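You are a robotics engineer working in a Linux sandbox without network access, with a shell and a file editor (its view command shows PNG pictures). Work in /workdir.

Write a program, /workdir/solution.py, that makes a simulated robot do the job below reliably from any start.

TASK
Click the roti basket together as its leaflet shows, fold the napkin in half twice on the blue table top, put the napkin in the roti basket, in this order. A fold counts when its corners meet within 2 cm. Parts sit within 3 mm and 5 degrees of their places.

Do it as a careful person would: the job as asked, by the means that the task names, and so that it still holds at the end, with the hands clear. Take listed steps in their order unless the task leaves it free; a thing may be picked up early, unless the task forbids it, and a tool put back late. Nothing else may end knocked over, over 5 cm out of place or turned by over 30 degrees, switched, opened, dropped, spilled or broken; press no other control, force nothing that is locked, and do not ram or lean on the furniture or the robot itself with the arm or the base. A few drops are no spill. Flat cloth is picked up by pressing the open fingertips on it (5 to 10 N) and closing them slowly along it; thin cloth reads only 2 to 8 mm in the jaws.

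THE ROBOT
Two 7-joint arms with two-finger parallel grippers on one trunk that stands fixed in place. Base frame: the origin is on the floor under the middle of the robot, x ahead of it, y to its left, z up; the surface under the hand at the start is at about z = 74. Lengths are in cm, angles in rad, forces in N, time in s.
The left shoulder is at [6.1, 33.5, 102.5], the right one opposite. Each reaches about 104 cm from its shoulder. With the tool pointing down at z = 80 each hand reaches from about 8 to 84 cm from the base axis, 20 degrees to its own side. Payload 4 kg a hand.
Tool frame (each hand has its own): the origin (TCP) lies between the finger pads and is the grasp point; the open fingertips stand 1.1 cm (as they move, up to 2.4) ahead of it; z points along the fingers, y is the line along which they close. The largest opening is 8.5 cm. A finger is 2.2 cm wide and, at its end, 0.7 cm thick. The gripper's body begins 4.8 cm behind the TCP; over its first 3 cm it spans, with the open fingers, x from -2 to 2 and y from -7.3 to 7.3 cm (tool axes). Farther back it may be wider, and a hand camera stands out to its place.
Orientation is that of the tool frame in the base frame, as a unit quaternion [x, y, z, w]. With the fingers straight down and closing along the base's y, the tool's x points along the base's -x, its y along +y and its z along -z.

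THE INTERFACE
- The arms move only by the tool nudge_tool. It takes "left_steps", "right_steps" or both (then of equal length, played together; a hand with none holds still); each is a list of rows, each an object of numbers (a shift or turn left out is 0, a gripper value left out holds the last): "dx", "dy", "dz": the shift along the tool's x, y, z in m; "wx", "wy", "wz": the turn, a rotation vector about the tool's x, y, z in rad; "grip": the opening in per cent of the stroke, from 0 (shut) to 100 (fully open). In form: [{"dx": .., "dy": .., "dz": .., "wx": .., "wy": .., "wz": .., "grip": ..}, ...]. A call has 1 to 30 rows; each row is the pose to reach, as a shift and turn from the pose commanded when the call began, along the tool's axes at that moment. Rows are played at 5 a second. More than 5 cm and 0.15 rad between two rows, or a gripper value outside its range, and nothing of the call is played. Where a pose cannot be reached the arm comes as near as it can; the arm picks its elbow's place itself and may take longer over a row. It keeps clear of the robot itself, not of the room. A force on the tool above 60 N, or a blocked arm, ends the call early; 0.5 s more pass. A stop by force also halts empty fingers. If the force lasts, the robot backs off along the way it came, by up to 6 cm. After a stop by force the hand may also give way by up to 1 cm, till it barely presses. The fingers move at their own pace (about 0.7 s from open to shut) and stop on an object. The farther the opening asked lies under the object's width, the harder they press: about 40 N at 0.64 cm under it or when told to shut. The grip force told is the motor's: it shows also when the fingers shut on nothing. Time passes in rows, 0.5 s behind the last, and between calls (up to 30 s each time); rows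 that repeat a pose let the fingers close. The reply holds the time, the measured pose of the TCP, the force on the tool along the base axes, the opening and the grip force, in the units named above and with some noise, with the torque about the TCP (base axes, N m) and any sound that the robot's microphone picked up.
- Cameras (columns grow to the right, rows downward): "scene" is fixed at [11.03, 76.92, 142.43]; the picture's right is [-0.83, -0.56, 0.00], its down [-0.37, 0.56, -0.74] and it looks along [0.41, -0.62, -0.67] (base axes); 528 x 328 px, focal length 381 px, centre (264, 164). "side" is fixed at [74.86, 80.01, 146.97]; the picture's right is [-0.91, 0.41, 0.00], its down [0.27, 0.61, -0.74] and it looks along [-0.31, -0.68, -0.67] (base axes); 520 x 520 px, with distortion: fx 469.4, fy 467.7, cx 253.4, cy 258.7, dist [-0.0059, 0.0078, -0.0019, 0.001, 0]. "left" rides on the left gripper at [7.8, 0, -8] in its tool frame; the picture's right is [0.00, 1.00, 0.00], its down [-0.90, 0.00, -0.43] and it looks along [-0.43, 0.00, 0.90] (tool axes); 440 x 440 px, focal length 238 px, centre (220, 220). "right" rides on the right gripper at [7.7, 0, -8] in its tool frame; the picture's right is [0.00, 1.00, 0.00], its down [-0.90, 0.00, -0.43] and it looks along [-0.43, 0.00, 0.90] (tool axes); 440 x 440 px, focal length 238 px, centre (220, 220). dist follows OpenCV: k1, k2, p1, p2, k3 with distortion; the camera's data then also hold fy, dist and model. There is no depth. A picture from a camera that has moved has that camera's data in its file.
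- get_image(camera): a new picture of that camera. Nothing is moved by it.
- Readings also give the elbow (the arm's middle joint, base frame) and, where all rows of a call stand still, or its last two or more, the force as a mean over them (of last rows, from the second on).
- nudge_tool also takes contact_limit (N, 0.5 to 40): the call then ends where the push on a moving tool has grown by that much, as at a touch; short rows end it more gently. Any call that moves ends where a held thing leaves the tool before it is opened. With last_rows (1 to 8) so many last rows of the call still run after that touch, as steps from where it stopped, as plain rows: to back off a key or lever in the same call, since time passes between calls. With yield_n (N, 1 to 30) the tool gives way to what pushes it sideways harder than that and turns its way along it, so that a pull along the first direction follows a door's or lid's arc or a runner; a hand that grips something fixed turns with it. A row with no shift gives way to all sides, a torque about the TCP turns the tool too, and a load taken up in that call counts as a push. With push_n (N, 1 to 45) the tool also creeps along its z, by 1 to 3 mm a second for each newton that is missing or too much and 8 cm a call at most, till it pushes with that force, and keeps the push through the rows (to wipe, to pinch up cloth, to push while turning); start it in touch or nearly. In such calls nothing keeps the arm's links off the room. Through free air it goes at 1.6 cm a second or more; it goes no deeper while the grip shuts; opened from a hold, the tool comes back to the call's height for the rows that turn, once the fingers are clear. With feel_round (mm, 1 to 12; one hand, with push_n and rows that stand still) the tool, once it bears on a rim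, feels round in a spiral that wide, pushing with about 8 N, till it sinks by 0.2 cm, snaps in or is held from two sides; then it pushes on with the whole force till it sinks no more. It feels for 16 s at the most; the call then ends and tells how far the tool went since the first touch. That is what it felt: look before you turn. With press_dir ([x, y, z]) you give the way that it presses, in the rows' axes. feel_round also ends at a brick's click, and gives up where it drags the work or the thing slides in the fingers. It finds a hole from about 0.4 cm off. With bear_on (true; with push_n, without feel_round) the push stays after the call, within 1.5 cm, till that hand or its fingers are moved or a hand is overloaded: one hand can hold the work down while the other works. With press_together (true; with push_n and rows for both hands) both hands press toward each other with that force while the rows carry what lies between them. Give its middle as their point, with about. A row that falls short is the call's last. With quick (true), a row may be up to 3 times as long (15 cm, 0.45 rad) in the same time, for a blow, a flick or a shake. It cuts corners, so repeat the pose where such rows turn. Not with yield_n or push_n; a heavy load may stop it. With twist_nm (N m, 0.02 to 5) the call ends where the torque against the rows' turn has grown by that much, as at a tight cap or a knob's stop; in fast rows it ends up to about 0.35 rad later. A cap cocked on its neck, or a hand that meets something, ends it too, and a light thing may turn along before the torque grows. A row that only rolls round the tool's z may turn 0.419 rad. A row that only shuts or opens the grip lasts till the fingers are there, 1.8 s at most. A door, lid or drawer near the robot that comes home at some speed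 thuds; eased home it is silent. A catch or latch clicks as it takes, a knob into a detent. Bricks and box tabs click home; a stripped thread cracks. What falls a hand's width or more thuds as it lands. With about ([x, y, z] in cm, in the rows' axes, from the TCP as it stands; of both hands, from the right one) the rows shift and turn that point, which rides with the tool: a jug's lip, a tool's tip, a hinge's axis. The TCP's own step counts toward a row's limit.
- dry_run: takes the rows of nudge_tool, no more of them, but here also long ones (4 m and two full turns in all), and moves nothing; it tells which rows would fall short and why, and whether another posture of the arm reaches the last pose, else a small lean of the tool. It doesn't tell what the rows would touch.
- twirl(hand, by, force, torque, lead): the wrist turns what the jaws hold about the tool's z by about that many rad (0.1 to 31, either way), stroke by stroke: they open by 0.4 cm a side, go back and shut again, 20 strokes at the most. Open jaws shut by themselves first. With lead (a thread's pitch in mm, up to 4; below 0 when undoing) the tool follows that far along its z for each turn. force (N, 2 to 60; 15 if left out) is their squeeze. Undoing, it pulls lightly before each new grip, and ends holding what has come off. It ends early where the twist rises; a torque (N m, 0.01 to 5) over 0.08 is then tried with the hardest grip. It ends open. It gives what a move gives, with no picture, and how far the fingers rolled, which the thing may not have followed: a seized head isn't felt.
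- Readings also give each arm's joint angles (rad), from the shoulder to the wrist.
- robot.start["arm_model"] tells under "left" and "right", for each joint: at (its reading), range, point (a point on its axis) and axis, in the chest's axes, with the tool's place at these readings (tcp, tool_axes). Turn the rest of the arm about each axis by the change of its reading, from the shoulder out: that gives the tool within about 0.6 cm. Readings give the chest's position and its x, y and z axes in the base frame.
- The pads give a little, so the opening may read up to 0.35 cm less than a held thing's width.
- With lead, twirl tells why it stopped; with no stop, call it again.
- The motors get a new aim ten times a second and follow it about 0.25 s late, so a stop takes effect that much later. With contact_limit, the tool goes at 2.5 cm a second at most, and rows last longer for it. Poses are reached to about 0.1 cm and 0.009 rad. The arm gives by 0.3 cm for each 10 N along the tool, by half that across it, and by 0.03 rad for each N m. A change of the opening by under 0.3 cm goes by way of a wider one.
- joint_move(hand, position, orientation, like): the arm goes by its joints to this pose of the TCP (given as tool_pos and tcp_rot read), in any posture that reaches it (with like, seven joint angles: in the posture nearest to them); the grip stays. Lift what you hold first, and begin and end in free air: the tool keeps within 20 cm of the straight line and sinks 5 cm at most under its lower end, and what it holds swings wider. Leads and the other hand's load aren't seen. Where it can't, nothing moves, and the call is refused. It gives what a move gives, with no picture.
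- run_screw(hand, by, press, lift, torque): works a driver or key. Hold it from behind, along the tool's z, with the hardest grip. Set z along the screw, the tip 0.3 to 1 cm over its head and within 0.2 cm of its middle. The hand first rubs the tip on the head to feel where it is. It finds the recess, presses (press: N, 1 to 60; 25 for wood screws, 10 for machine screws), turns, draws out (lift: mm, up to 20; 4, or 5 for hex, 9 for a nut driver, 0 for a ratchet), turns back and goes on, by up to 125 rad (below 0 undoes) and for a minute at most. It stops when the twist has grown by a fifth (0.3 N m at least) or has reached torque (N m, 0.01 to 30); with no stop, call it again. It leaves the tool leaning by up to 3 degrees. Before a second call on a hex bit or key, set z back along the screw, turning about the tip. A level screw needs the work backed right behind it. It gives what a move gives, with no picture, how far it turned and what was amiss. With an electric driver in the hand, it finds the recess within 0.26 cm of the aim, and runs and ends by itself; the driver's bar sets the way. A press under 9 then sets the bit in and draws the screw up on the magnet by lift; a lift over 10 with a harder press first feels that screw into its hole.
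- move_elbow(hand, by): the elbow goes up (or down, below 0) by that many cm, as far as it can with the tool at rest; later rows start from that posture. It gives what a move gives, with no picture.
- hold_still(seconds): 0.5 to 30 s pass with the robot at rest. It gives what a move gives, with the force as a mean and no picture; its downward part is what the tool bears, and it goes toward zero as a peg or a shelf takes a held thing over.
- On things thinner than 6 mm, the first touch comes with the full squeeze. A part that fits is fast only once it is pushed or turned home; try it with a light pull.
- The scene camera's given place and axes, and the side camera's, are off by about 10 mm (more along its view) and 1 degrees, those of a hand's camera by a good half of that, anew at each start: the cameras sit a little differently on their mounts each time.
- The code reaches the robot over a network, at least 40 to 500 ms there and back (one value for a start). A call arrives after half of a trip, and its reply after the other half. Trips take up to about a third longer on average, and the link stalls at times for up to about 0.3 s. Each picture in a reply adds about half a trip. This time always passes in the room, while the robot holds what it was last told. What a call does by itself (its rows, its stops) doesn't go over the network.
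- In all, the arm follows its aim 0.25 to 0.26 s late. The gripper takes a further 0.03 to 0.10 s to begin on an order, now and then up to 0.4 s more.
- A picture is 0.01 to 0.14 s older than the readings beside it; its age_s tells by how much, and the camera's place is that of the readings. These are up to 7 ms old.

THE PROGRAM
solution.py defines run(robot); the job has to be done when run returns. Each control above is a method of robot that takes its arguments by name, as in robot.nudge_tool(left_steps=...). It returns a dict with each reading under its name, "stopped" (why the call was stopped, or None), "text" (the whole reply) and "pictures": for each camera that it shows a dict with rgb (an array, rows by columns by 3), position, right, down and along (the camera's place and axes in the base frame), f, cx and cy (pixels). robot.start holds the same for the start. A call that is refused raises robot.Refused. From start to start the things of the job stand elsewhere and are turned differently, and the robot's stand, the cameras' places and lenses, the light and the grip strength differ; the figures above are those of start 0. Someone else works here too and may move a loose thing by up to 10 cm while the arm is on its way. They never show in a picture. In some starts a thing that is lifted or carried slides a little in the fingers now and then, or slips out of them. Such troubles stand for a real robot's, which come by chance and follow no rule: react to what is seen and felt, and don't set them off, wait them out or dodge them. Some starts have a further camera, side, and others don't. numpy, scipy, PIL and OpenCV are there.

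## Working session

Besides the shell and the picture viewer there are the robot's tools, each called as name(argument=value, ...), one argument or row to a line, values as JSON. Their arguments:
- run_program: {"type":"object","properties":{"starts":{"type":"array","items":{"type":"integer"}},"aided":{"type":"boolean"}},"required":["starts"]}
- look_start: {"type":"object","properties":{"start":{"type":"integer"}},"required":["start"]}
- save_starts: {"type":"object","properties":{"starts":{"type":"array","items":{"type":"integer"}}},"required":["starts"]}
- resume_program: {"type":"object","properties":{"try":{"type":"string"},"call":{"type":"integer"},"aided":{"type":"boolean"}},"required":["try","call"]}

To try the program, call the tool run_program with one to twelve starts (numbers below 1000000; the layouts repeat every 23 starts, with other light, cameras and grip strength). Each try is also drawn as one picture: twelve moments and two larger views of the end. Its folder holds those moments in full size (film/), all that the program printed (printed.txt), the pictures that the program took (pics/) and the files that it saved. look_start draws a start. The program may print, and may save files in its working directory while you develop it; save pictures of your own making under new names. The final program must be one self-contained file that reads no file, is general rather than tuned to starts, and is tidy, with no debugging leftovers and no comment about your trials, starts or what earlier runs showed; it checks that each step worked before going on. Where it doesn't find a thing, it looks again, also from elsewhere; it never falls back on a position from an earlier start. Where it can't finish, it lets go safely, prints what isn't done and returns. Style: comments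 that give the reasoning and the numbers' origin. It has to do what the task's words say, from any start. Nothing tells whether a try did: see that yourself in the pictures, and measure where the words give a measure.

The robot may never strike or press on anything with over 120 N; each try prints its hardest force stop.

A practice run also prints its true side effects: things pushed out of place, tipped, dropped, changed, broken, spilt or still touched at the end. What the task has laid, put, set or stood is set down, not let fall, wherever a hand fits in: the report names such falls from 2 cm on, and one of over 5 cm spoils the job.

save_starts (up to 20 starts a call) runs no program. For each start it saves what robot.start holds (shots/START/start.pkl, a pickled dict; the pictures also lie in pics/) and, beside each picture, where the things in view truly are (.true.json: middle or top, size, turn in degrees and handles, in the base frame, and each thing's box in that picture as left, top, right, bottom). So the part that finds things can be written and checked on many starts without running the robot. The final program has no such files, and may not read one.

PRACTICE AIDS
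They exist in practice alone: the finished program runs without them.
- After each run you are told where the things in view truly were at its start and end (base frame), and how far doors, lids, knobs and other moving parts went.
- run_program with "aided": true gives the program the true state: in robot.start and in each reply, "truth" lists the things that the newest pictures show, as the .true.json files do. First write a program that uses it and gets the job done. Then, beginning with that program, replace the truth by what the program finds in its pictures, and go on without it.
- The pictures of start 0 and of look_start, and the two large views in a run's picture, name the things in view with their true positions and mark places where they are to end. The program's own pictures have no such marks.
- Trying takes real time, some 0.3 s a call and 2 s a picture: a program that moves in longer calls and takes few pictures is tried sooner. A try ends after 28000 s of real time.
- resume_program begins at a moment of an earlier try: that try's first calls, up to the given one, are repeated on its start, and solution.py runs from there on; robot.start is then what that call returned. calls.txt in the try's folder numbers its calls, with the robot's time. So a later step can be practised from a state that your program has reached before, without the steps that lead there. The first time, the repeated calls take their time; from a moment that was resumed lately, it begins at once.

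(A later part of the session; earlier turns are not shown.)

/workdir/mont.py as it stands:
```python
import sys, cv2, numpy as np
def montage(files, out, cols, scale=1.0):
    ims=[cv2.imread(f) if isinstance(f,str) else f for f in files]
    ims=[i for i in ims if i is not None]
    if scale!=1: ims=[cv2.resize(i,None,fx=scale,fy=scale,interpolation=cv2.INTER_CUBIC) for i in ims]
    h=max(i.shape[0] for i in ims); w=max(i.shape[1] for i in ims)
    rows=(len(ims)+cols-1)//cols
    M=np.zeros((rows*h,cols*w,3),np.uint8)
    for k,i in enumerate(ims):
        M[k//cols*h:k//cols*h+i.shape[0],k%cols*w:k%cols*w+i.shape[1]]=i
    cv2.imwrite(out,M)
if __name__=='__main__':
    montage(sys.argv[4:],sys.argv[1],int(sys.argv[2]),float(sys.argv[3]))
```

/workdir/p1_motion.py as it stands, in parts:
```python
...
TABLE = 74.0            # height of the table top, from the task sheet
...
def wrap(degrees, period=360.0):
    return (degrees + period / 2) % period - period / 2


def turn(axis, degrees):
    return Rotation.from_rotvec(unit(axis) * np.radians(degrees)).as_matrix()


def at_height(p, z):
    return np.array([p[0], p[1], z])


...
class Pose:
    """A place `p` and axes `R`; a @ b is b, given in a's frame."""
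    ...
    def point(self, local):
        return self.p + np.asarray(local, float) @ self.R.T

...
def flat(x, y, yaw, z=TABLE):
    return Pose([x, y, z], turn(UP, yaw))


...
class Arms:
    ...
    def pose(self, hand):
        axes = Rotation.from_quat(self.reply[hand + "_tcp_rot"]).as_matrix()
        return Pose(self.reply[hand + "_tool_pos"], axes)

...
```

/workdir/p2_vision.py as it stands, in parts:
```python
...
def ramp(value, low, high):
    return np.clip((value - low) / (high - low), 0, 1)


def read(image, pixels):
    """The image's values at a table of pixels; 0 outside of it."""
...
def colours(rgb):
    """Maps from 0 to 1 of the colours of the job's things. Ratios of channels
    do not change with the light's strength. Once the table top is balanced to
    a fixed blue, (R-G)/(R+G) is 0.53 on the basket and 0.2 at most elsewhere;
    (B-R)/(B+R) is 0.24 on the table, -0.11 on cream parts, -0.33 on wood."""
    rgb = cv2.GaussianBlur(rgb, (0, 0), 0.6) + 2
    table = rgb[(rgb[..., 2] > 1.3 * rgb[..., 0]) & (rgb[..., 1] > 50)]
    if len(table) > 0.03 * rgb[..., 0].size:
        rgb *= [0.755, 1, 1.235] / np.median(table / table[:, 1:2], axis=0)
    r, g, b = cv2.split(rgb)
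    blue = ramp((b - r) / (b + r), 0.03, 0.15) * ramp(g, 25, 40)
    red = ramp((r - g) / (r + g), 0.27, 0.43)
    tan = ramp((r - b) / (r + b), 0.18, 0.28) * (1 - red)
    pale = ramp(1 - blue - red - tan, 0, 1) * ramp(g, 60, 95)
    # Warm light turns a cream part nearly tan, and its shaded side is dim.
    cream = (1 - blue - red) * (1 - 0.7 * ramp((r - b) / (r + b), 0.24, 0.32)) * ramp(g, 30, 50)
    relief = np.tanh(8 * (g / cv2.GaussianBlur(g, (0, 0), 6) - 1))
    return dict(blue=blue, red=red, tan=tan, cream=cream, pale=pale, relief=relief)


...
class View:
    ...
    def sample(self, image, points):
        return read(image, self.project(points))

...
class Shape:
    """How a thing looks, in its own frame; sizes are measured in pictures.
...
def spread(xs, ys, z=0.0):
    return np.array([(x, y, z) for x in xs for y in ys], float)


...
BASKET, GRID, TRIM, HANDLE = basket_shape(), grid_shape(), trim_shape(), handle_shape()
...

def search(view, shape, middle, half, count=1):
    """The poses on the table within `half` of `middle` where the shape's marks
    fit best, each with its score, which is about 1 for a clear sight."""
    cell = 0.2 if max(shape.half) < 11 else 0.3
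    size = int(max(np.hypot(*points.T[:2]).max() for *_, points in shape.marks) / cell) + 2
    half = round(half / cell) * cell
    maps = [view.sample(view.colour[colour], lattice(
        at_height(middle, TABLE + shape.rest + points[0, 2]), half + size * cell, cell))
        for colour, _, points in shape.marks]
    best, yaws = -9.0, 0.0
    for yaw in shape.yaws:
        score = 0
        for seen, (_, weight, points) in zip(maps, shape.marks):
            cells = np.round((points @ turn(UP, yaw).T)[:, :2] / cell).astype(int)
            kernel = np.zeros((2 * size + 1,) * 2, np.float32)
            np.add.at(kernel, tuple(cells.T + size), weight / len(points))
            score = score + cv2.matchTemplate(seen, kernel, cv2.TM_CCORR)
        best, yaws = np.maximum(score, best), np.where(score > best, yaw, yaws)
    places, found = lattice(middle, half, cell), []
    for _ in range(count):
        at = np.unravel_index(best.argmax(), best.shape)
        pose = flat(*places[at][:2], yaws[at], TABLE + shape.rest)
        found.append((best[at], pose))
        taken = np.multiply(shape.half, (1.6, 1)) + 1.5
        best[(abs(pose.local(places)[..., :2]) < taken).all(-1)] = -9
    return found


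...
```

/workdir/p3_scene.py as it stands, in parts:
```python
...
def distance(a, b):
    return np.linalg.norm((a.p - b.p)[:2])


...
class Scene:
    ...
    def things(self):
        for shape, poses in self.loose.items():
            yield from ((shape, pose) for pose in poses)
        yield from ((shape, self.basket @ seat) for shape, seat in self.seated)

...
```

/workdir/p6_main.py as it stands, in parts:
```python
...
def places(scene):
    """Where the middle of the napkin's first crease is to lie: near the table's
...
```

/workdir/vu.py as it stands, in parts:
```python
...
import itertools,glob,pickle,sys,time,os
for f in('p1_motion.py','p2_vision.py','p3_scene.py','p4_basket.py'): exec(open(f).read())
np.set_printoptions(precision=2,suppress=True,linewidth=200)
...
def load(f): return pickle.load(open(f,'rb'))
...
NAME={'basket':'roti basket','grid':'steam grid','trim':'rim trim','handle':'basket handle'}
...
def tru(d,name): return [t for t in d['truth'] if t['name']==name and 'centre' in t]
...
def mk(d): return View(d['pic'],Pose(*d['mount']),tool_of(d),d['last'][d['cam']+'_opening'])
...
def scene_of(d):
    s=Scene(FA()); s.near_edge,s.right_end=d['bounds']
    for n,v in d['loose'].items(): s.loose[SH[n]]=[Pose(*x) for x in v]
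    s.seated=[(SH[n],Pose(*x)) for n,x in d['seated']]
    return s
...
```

View /workdir/tmp_grid.png

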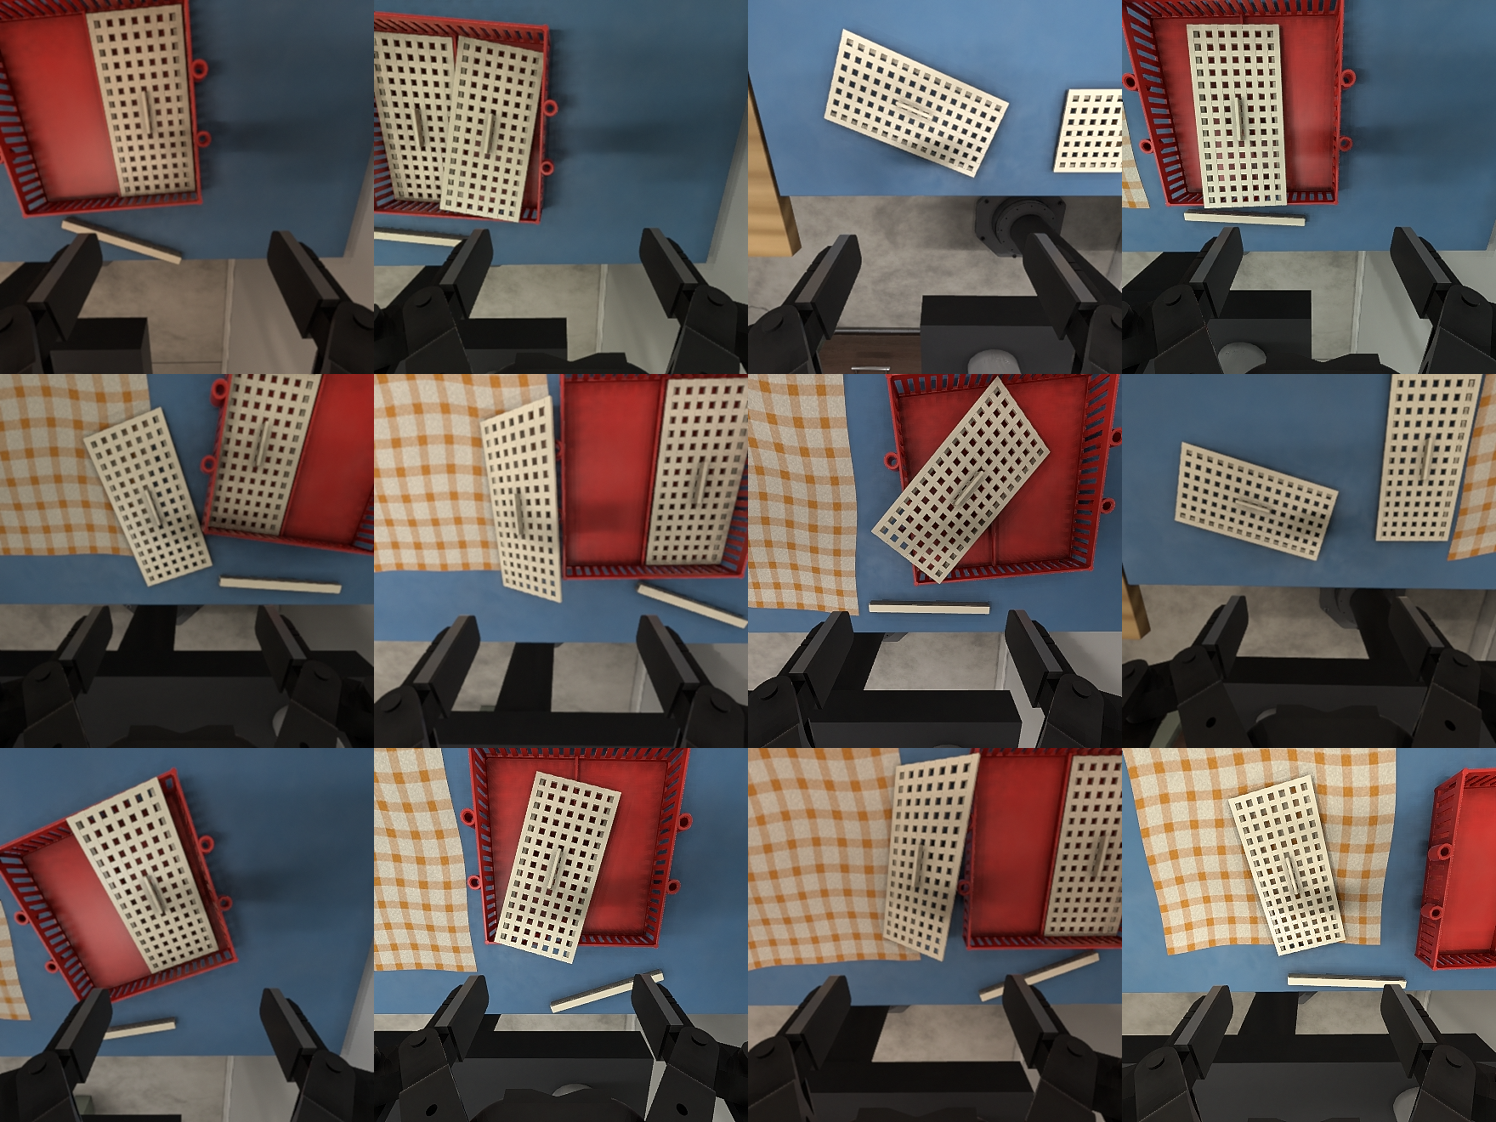

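```bash
cd /workdir; for s in 302 304 307 308 311; do echo "# $s"; grep -h '^== \|left the tool\|   grip' runs/051_start$s/log.txt | head -12| cut -c1-130; done; grep -c "left the tool" runs/0{34,35,36,37,38,47,48,49}_start*/log.txt | grep -v ':0'
```

```text
# 302
== grid   left  t 115 cost  2.04 at [55.1 31.1]    5 lean x  0 y  0 cam    5->  90 to [48. 16. 75.]   90 STOP
   grip 0.39 32.9
== grid   right t 149 cost  0.11 at [48. 16.]   90 lean x  0 y  0 cam   90-> -16 to [ 62.1 -36.1  75.2]  -16 
   grip 0.41 33.0
    ! r 170.8 [47.94 20.13 79.44] F [-0.9, 0.7, -0.6] stopped in row 1 (right hand): the held thing left the tool; the commanded p
== grid   left  t 176 cost  2.35 at [50.6 53.9]   63 lean x  0 y -0 cam   63->  90 to [48. 16. 75.]   90 STOP
   grip 0.41 32.4
    ! l 192.8 [50.02 43.09 79.99] F [1.0, -3.1, -0.2] stopped in row 7 (left hand): the held thing left the tool; the commanded po
== trim   right t 205 cost  1.67 at [ 82.3 -17.9]  104 lean x 22 y -5 cam  -79->  -0 to [ 58.  -12.   75.3]  180 STOP
   grip 1.26 36.7
== trim   right t 251 cost  0.59 at [ 45.1 -14.2]   83 lean x  1 y 10 cam  -97->-106 to [ 73.2 -34.   79. ]   74 
   grip 1.21 36.2
# 304
== grid   left  t 104 cost  0.85 at [44.1 32.5]  176 lean x-12 y  1 cam   -4-> 172 to [ 51.4 -21.1  75.1]   -8 
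   grip 0.4 37.7
== grid   left  t 147 cost  2.35 at [46.  51.2] -155 lean x  0 y -0 cam   25->  90 to [38. 20. 75.]  -90 STOP
   grip 0.41 37.5
== grid   right t 176 cost  0.18 at [38. 20.]  -90 lean x  0 y  0 cam   90->  -8 to [ 49.7 -31.2  75.3]  172 
   grip 0.38 37.8
    ! r 198.5 [ 45.09 -12.2   84.3 ] F [1.1, -2.2, 0.9] stopped in row 15 (right hand): the held thing left the tool; the commande
== trim   right t 209 cost  0.28 at [ 33.6 -25.4]   86 lean x -1 y-10 cam   86->  82 to [ 60.4 -27.5  79.1]   82 
   grip 1.19 41.9
== trim   right t 242 cost  0.28 at [ 73.4 -18.3]   63 lean x  5 y  9 cam   63->  82 to [ 60.4 -27.5  79.1]   82 
   grip 1.22 41.4
== handle left  t 270 cost  0.38 at [62.8 36.6]    0 lean x  0 y-15 cam    0->  -8 to [ 51.8 -15.4  82.1]   -8 
# 307
== grid   right t 85 cost  0.51 at [51.9 19.1]    0 lean x 12 y  0 cam    0->   0 to [ 55.4 -43.   75.2]    0 
   grip 0.4 25.5
    ! r 114.5 [52.55 -1.2  79.89] F [1.4, -2.0, 0.0] stopped in row 10 (right hand): the held thing left the tool; the commanded p
== grid   left  t 119 cost  0.50 at [46.5 36.4]   81 lean x  0 y  0 cam   81->   0 to [49.5 16.  74.8]    0 STOP
   grip 0.41 26.1
    ! l 138.7 [47.9  26.92 80.12] F [-1.4, -1.7, 0.1] stopped in row 9 (left hand): the held thing left the tool; the commanded po
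== trim   right t 152 cost  0.10 at [ 39.7 -34.9]   95 lean x -0 y -0 cam   95->  90 to [ 65.5 -38.   79. ]   90 
   grip 1.2 29.5
== trim   right t 188 cost  0.70 at [ 81.1 -35.7]   75 lean x 19 y -5 cam   75->  90 to [ 71.5 -34.   75.3]   90 STOP
   grip 1.21 29.7
== trim   right t 219 cost  0.03 at [ 71.5 -34. ]   90 lean x  0 y  0 cam   90->  90 to [ 65.5 -38.   79. ]   90 
   grip 1.21 29.7
# 308
== grid   right t 76 cost  0.32 at [55.5 14.2]    0 lean x 12 y  0 cam    0->  21 to [ 67.5 -45.1  75.2]   21 
   grip 0.41 24.2
    ! r 100.3 [57.72  2.96 79.98] F [2.8, -3.5, -0.2] stopped in row 7 (right hand): the held thing left the tool; the commanded p
== grid   left  t 105 cost  0.57 at [56.8 32.6]   57 lean x  0 y  0 cam   57->  90 to [47.5 18.  74.8]   90 STOP
   grip 0.4 24.4
== grid   right t 127 cost  0.18 at [47.5 18. ]   90 lean x  0 y  0 cam   90->  21 to [ 67.5 -45.1  75.2]   21 
   grip 0.43 24.4
== trim   right t 158 cost  0.01 at [ 46.1 -37.4]  101 lean x -0 y -0 cam  -79-> -69 to [ 56.3 -44.   79. ]  111 
   grip 1.2 27.8
== trim   right t 183 cost  2.21 at [ 81.5 -12.6]   81 lean x 21 y  7 cam   85->  90 to [ 45.5 -14.   75.3]   90 STOP
   grip 1.24 27.4
== trim   right t 209 cost  0.84 at [ 45.5 -14. ]   90 lean x -0 y-10 cam   90-> 111 to [ 75.2 -36.8  79. ]  111 
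# 311
== grid   right t 73 cost  0.29 at [44.5 21.7] -179 lean x  0 y -0 cam    1->   2 to [ 46.5 -43.1  75.2] -178 
   grip 0.4 32.2
== grid   left  t 116 cost  0.49 at [47.  40.2]  120 lean x  0 y -0 cam  -60->  -0 to [47.5 14.  74.8]  180 STOP
   grip 0.41 31.3
== grid   right t 143 cost  0.00 at [47.5 14. ]  180 lean x  0 y  0 cam   -0->   1 to [ 46.3 -32.9  75.2] -179 
   grip 0.4 32.0
    ! r 164.3 [ 46.92 -13.04  84.36] F [0.3, 1.3, -0.7] stopped in row 12 (right hand): the held thing left the tool; the commande
== trim   right t 174 cost  0.25 at [ 32.2 -18.4]   87 lean x -1 y-10 cam   87->  91 to [ 56.6 -37.7  79. ]   91 
   grip 1.18 36.1
== trim   right t 204 cost  0.29 at [ 73.  -46.7]   46 lean x  7 y  7 cam   46->  91 to [ 56.6 -37.7  79. ]   91 
== trim   right t 214 cost  0.29 at [ 73.  -46.6]   46 lean x  7 y  7 cam   46->  91 to [ 56.6 -37.7  79. ]   91 
== trim   right t 220 cost  0.29 at [ 73.  -46.6]   46 lean x  7 y  7 cam   46->  91 to [ 56.6 -37.7  79. ]   91 
runs/036_start13/log.txt:1
runs/036_start9/log.txt:2
runs/037_start4/log.txt:2
runs/038_start12/log.txt:2
runs/038_start7/log.txt:1
runs/047_start7/log.txt:2
runs/048_start20/log.txt:2
runs/048_start7/log.txt:2
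runs/048_start9/log.txt:2
runs/049_start12/log.txt:2
runs/049_start7/log.txt:2
```

View /workdir/tmp_handle.png

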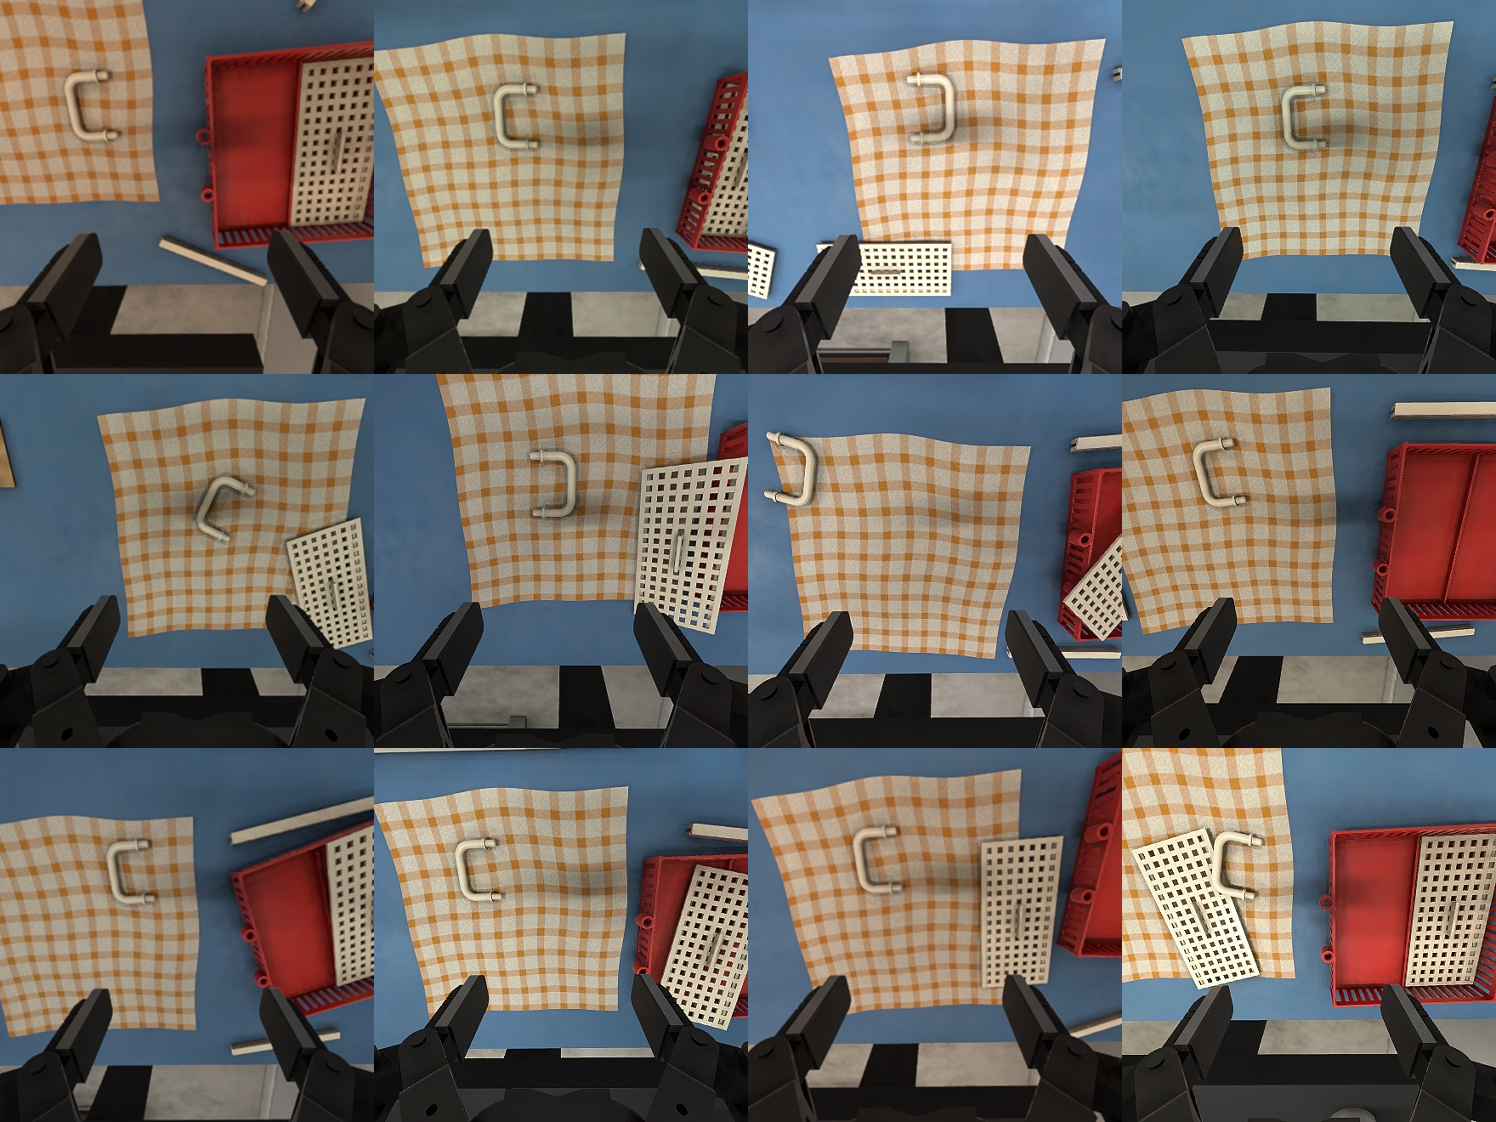

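```bash
cd /workdir; python - <<'E'
import glob,cv2
from mont import montage
F=[]
for s,k in ((302,0),(304,1),(305,0),(310,1)):
    F+=[cv2.imread(f)[:300] for f in sorted(glob.glob(f'runs/051_start{s}/*droptrim*.png'))[-4:][:3]]
montage(F,'tmp.png',3,1.1)
E
```

```text
(no output)
```

View /workdir/tmp.png

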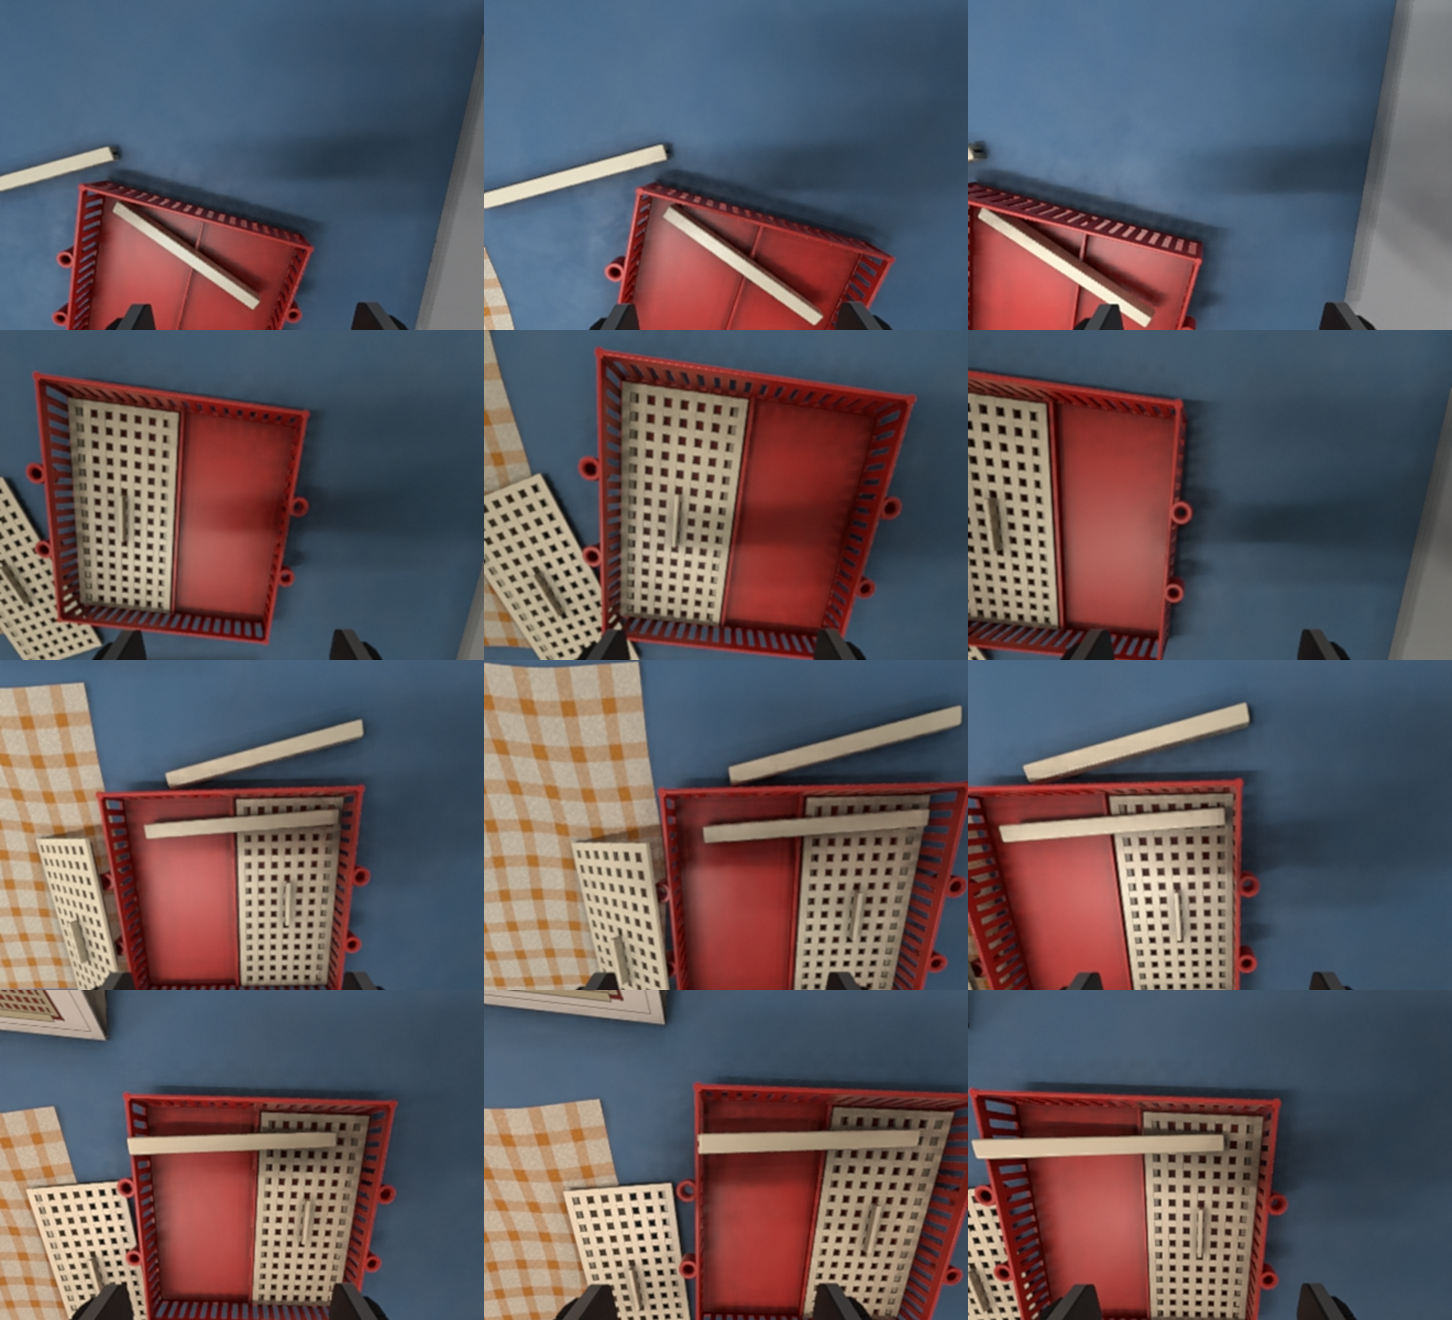

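```bash
cd /workdir; cat > t52.py <<'E'
from vu import *
def rod(v,k=5,lo=.6,hi=.8):
    rgb=cv2.GaussianBlur(v.rgb,(0,0),0.8)+2; own=v.colour['cream']>0.2
    b=rgb[...,2]*own
    plain=ramp(b/(cv2.dilate(b,np.ones((13,13)))+1),lo,hi)
    plain=cv2.erode(plain,cv2.getStructuringElement(cv2.MORPH_ELLIPSE,(k,k)))
    return cv2.GaussianBlur(plain,(0,0),1.5)
if __name__=='__main__':
    ims=[]
    for s,n,k in ((305,'trim',-3),(310,'trim',-3),(301,'handle',1),(304,'handle',1),(311,'handle',1),(305,'handle',1)):
        v=mk(load(sorted(glob.glob(f'runs/051_start{s}/*drop{n}*.pkl'))[k]))
        r=rod(v); rel=np.tanh(8*(cv2.GaussianBlur(v.rgb[...,0],(0,0),1)/(cv2.GaussianBlur(v.rgb[...,0],(0,0),5)+1)-1))
        ims+=[v.rgb[:260,:,::-1].astype(np.uint8),cv2.cvtColor((r[:260]*255).astype(np.uint8),8),cv2.cvtColor((rel[:260]*127+128).astype(np.uint8),8)]
    montage(ims,'tmp.png',3,1)
E
python t52.py
```

```text
(no output)
```

View /workdir/tmp.png

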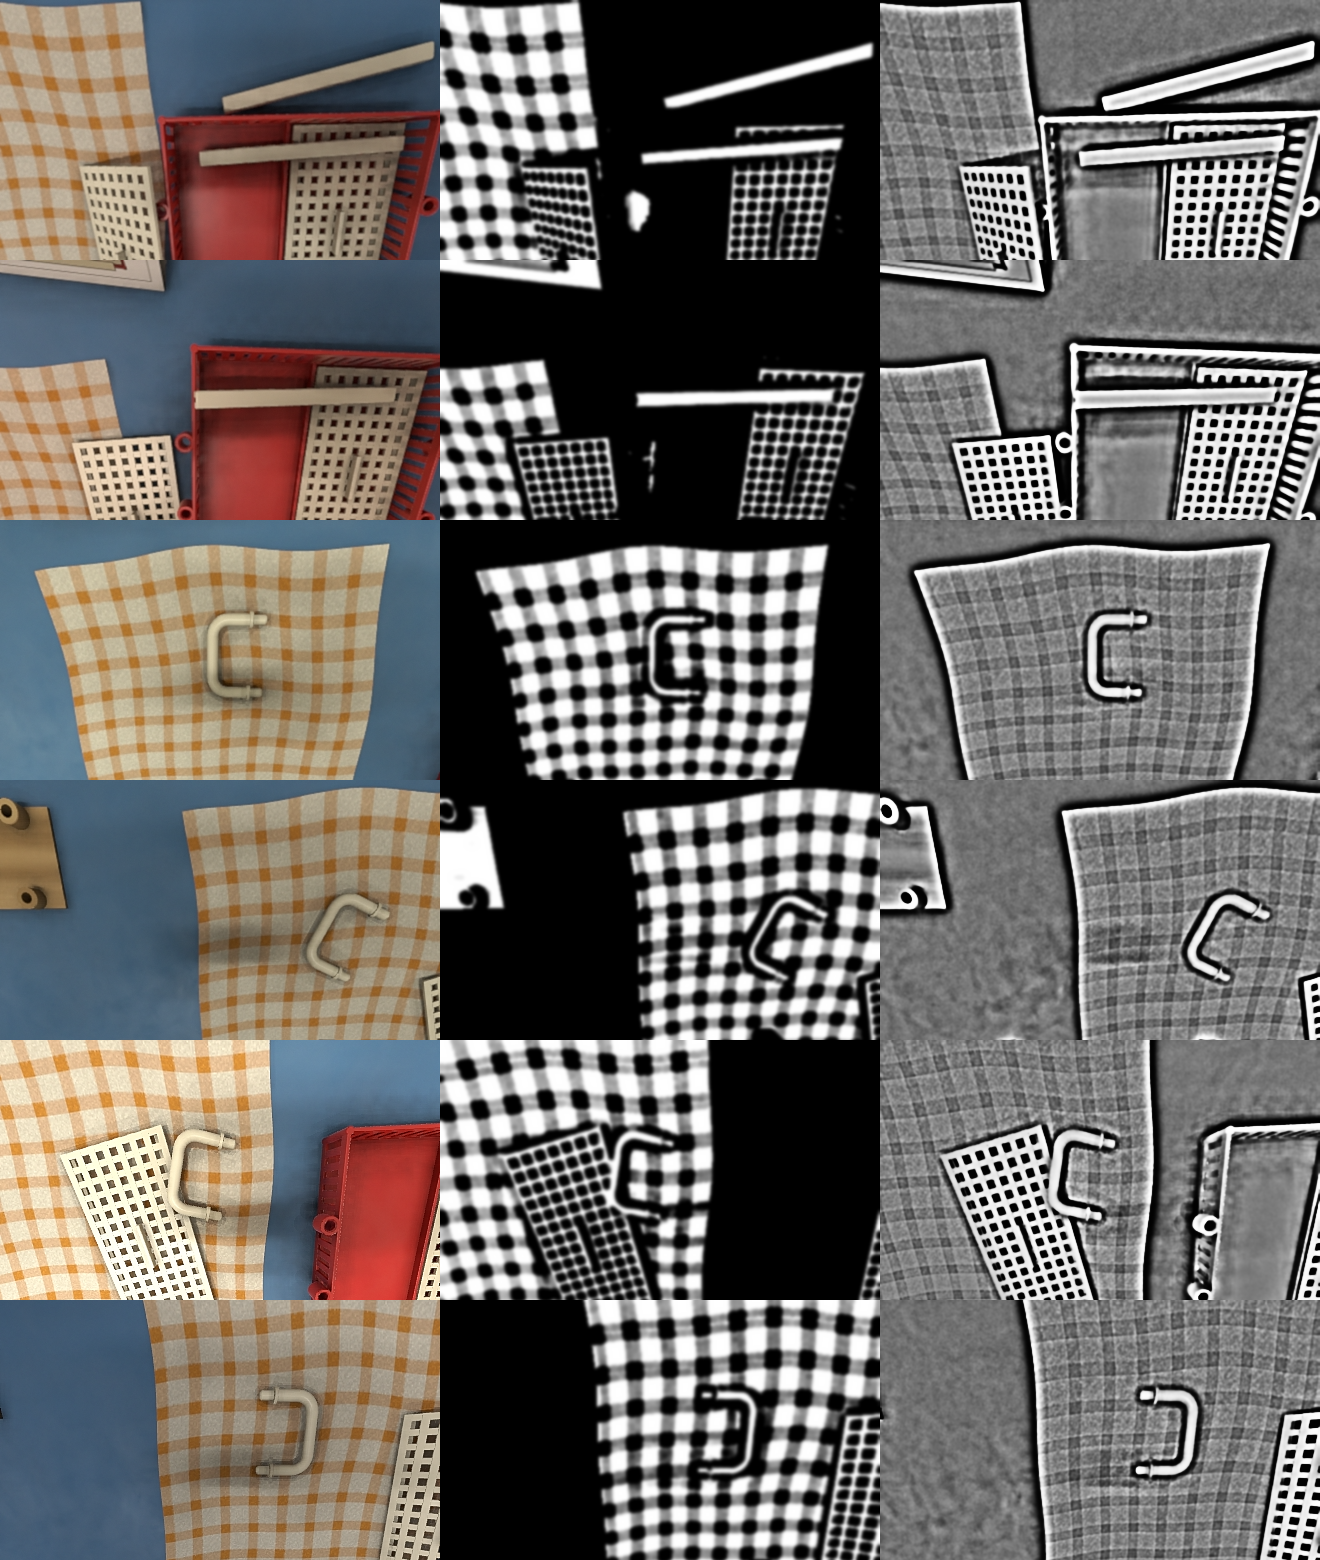

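```bash
cd /workdir; python - <<'E'
s=open('p2_vision.py').read()
s=s.replace('''    return dict(blue=blue, red=red, tan=tan, cream=cream, pale=pale, relief=relief)
''','''    # In red light the napkin's checks vanish, and a trim or handle on it shows
    # brighter than its own shade. A grid's bars are too thin to count as rods.
    rod = ramp(r / cv2.GaussianBlur(r, (0, 0), 6), 1.0, 1.1) * (1 - blue - red)
    rod = cv2.GaussianBlur(cv2.erode(rod, cv2.getStructuringElement(cv2.MORPH_ELLIPSE, (5, 5))), (0, 0), 1.5)
    return dict(blue=blue, red=red, tan=tan, cream=cream, pale=pale, relief=relief, rod=rod)
''')
s=s.replace('''def search(view, shape, middle, half, count=1):
    """The poses on the table within `half` of `middle` where the shape's marks
    fit best, each with its score, which is about 1 for a clear sight."""''','''def search(view, shape, middle, half, count=1, floor=TABLE):
    """The level poses within `half` of `middle` where the shape's marks fit
    best, each with its score, which is about 1 for a clear sight."""''')
s=s.replace("at_height(middle, TABLE + shape.rest + points[0, 2])","at_height(middle, floor + shape.rest + points[0, 2])")
s=s.replace("pose = flat(*places[at][:2], yaws[at], TABLE + shape.rest)","pose = flat(*places[at][:2], yaws[at], floor + shape.rest)")
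open('p2_vision.py','w').write(s)
E
cat > t53.py <<'E'
from vu import *
def spine():
    bend=[np.array([1.8,0,-1.42])+1.42*np.array([np.sin(a),0,np.cos(a)]) for a in np.radians(range(10,90,15))]
    half=np.vstack([spread(np.arange(.2,1.9,.4),[0]),bend,[(3.22,0,z) for z in np.arange(-1.5,-4.6,-.4)]])
    return np.vstack([half,half*[-1,1,1]])
LIE=Pose([0,0,0],turn([1,0,0],90))
lying=LIE.point(spine())
F={'grid':GRID,'trim':Shape('trim',1.3,(8.5,.6,0),(0.6,0),[('rod',1,spread(np.arange(-8.1,8.2,.3),[0],-.15)),('rod',-.3,spread(np.arange(-8,8.1,.5),(-1.2,1.2),-.15))]),
   'handle':Shape('handle',.6,(3.9,2.5,.5),(0.6,0),[('rod',1,lying*[1,1,0]),('rod',-.5,spread(np.arange(-2,2.1,.5),(1.2,2,3,4)))],yaws=range(0,360,6))}
def likeness(views,shape,N):
    axes=Rotation.from_euler('xyz',N[:,3:],degrees=True).as_matrix(); score=0
    for colour,weight,points in shape.marks:
        world=N[:,None,:3]+points@axes.transpose(0,2,1)
        score=score+weight*np.mean([v.sample(v.colour[colour],world).mean(1) for v in views],0)
    return score
def settle(views,shape,pose,rng,G=20,K=150):
    N=np.array([[*pose.p,0,0,pose.yaw]]); scale=np.array([1,1,1,12 if shape.name!='trim' else 0,6,4])
    for g in range(G):
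        kids=N[rng.integers(len(N),size=K)]+scale*rng.normal(size=(K,6))*rng.choice([0,.1,.3,1],size=(K,6))*(1-g/G*0.7)
        N=np.vstack([N,kids]); N=N[N[:,2]>TABLE+shape.rest-.2]; sc=likeness(views,shape,N); o=np.argsort(-sc)[:12]; N=N[o]
    return sc[o[0]],N[0]
if __name__=='__main__':
  for n in sys.argv[1].split(','):
    for s in (map(int,sys.argv[2:]) if sys.argv[2:] else range(300,312)):
        fs=sorted(glob.glob(f'runs/051_start{s}/*drop{n}*.pkl')); groups={}
        for f in fs: d=load(f); groups.setdefault(tuple(d['drop'][0].round(2)),[]).append(d)
        for ds in groups.values():
            d=ds[0]; sc=scene_of(d); views=[mk(x) for x in ds[-3:]]; at=Pose(*d['drop']); sh=F[n]; t0=time.time(); rng=np.random.default_rng(0)
            known=[p for a,p in sc.things() if a.name==n]
            P=[c for fl in (0,1.5,3) for c in search(mk(d),sh,at.p,18,3,TABLE+fl)]; t1=time.time()
            P=[c for c in P if all(distance(c[1],k)>2 for k in known)]; P=sorted(P,key=lambda c:-c[0])[:6]
            R=sorted([settle(views,sh,p,rng) for _,p in P],key=lambda r:-r[0])
            T=[t for t in tru(d,NAME[n]) if all(np.linalg.norm(np.array(t['centre'][:2])-k.p[:2])>1 for k in known)]
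            T=[t for t in T if t['centre'][2]>60]
            if not T or not R: print(n,s,'-',[round(r[0],2) for r in R]); continue
            t=min(T,key=lambda t:np.linalg.norm(np.array(t['centre'])-at.p)); sco,N=R[0]; Pz=Pose(N[:3],Rotation.from_euler('xyz',N[3:],degrees=True).as_matrix())
            c=Pz.point({'grid':[0,0,.05],'trim':[0,0,-.65],'handle':[0,2.05,0]}[n])
            print(n,s,f'{sco:.2f}','err',c-t['centre'],f"yaw {wrap(N[5]-t['yaw']-(n!='trim')*90,180):.0f} tilt {np.degrees(np.arccos(Pz.R[2,2])):.0f}/{t['tilt']}",'off %.0f'%np.linalg.norm((c-at.p)[:2]),[f'{r[0]:.2f}'+('' if np.linalg.norm(r[1][:3]-N[:3])>.6 else '=') for r in R[1:]],f'{t1-t0:.1f} {time.time()-t1:.1f}s')
E
(python t53.py grid > o1.txt &) ; python t53.py handle,trim > o2.txt; sleep 20; cat o1.txt o2.txt | tr -d "'"
```

```text
grid 300 0.77 err [-0.05  0.03 -0.45] yaw 0 tilt 1/0 off 4 [0.77=, 0.77=, 0.43, 0.43, 0.32] 1.9 1.1s
grid 301 0.80 err [-0.23 -0.01 -0.14] yaw -1 tilt 11/10 off 8 [0.76, 0.76, 0.41, 0.37, 0.34] 1.8 1.2s
grid 302 0.88 err [-0.25 -0.12 -0.1 ] yaw 0 tilt 1/0 off 3 [0.88=, 0.44, 0.38, 0.22, 0.19] 1.6 0.7s
grid 303 0.81 err [-0.06  0.1  -0.13] yaw -1 tilt 10/11 off 8 [0.81=, 0.72, 0.49, 0.34, 0.31] 1.1 0.8s
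grid 304 0.81 err [-0.1  -0.02 -0.04] yaw -0 tilt 1/1 off 4 [0.81=, 0.66, 0.44, 0.39, 0.17] 1.2 0.7s
grid 305 0.64 err [ 0.05 -1.15  0.78] yaw 0 tilt 34/34 off 4 [0.29, 0.21, 0.19, 0.19, 0.17] 1.1 1.0s
grid 306 0.82 err [-0.17  0.14 -0.02] yaw 2 tilt 15/15 off 4 [0.78, 0.49, 0.45, 0.33, 0.26] 1.2 0.9s
grid 307 0.90 err [ 0.02 -0.14 -0.05] yaw 1 tilt 1/0 off 8 [0.90=, 0.57, 0.52, 0.45, 0.20] 1.2 0.8s
grid 308 0.85 err [-0.01  0.1  -0.15] yaw 0 tilt 8/8 off 4 [0.85=, 0.81, 0.48, 0.46, 0.36] 2.0 1.2s
grid 309 0.86 err [-0.1   0.08 -0.11] yaw -2 tilt 12/13 off 1 [0.86=, 0.86=, 0.47, 0.37, 0.21] 1.4 0.8s
grid 310 0.68 err [-0.26  0.04 -0.15] yaw 0 tilt 33/33 off 1 [0.68=, 0.61, 0.40, 0.40, 0.26] 1.1 0.7s
grid 311 0.72 err [-0.07  0.02 -0.15] yaw -1 tilt 2/0 off 2 [0.49, 0.45, 0.36, 0.34, 0.24] 1.1 0.7s
handle 300 0.50 err [-0.05 -0.03  0.14] yaw 4 tilt 3/93 off 11 [0.49=, 0.47, 0.47, 0.38, 0.38] 0.3 0.2s
handle 301 0.73 err [0.01 0.05 0.04] yaw -1 tilt 4/93 off 6 [0.73=, 0.32, 0.31, 0.31, 0.23] 0.3 0.2s
handle 302 0.69 err [-0.1  -0.08  0.23] yaw -0 tilt 3/92 off 1 [0.69=, 0.69=, 0.16, 0.15, 0.15] 0.3 0.2s
handle 303 0.74 err [0.03 0.14 0.32] yaw 1 tilt 2/92 off 2 [0.74=, 0.74=, 0.24, 0.19, 0.19] 0.3 0.2s
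handle 304 0.75 err [-0.14 -0.12  0.22] yaw 2 tilt 2/93 off 5 [0.74=, 0.29, 0.16, 0.16, 0.15] 0.3 0.2s
handle 305 0.70 err [0.03 0.12 0.3 ] yaw 1 tilt 1/92 off 1 [0.70=, 0.39, 0.33, 0.31, 0.31] 0.3 0.3s
handle 306 0.43 err [-0.2  -0.2  -0.46] yaw 3 tilt 26/92 off 17 [0.43=, 0.43=, 0.39, 0.37, 0.37] 0.4 0.3s
handle 307 0.59 err [-0.11  0.04  0.06] yaw 5 tilt 4/93 off 11 [0.58=, 0.29, 0.17, 0.16, 0.16] 0.4 0.3s
handle 308 0.71 err [0.07 0.04 0.46] yaw 7 tilt 2/92 off 7 [0.37, 0.37, 0.36, 0.33, 0.27] 0.4 0.3s
handle 309 0.73 err [0.05 0.18 0.21] yaw 7 tilt 2/92 off 10 [0.73=, 0.31, 0.23, 0.18, 0.15] 0.4 0.2s
handle 310 0.68 err [-0.    0.17  0.15] yaw 3 tilt 3/92 off 7 [0.68=, 0.43, 0.31, 0.31, 0.26] 0.3 0.2s
handle 311 0.76 err [ 0.02 -0.01  0.21] yaw -25 tilt 10/83 off 9 [0.76=, 0.75=, 0.45, 0.45, 0.45] 0.2 0.3s
trim 301 0.99 err [-0.05 -0.02  0.04] yaw 1 tilt 1/0 off 5 [0.99=, 0.99=, 0.46, 0.45, 0.38] 0.8 0.4s
trim 301 0.72 err [-29.87  10.     0.53] yaw 13 tilt 2/0 off 20 [0.38, 0.36, 0.32, 0.32, 0.27] 0.8 0.4s
trim 302 0.94 err [ 0.04 -0.02  0.17] yaw -0 tilt 4/5 off 11 [0.94=, 0.94=, 0.45, 0.45, 0.45] 0.8 0.3s
trim 303 0.97 err [0.04 0.1  0.09] yaw 0 tilt 0/0 off 9 [0.97=, 0.97=, 0.54, 0.53, 0.38] 0.5 0.3s
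trim 303 0.97 err [0.15 0.04 0.38] yaw -0 tilt 2/0 off 0 [0.97=, 0.97=, 0.43, 0.42, 0.42] 0.5 0.3s
trim 304 0.99 err [ 0.02  0.01 -0.12] yaw -1 tilt 1/0 off 0 [0.99=, 0.99=, 0.60, 0.59, 0.56] 0.5 0.3s
trim 304 0.70 err [0.19 0.15 0.32] yaw -1 tilt 0/0 off 21 [0.53, 0.52, 0.40, 0.37, 0.35] 0.6 0.3s
trim 305 0.86 err [-0.05 -0.04 -0.74] yaw -0 tilt 1/0 off 0 [0.86=, 0.86=, 0.67, 0.67, 0.67] 0.5 0.3s
trim 306 0.99 err [-0.09  0.13 -0.04] yaw 0 tilt 1/0 off 4 [0.99=, 0.99=, 0.41, 0.37, 0.32] 0.5 0.4s
trim 306 0.70 err [-10.79   3.68   0.18] yaw 45 tilt 11/0 off 11 [0.67, 0.67, 0.67, 0.67, 0.23] 0.7 0.4s
trim 307 0.99 err [-0.06  0.02 -0.03] yaw -0 tilt 1/0 off 4 [0.99=, 0.99=, 0.43, 0.43, 0.37] 0.8 0.4s
trim 307 1.00 err [-0.1   0.02 -0.11] yaw -0 tilt 0/0 off 4 [1.00=, 1.00=, 0.36, 0.35, 0.34] 0.9 0.4s
trim 308 1.00 err [ 0.22  0.01 -0.11] yaw 1 tilt 1/0 off 0 [1.00=, 1.00=, 0.66, 0.65, 0.40] 0.8 0.4s
trim 308 0.97 err [ 0.27  0.13 -0.12] yaw -0 tilt 1/0 off 3 [0.97=, 0.97=, 0.48, 0.47, 0.08] 0.8 0.4s
trim 309 0.69 err [ 0.12 -0.13  0.02] yaw 10 tilt 28/0 off 9 [0.64=, 0.64=, 0.21, 0.18, 0.14] 0.9 0.5s
trim 309 0.98 err [0.16 0.09 0.08] yaw -0 tilt 0/0 off 4 [0.98=, 0.98=, 0.93, 0.93, 0.93] 0.8 0.4s
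trim 310 0.98 err [-0.02  0.1   0.17] yaw -0 tilt 0/0 off 9 [0.98=, 0.98=, 0.44, 0.43, 0.31] 0.5 0.3s
trim 310 0.86 err [0.07 0.14 0.47] yaw -1 tilt 11/11 off 0 [0.86=, 0.86=, 0.26, 0.16, 0.15] 0.5 0.3s
trim 311 - [np.float32(0.65), np.float32(0.65), np.float32(0.65), np.float32(0.4), np.float32(0.4), np.float32(0.4)]
```

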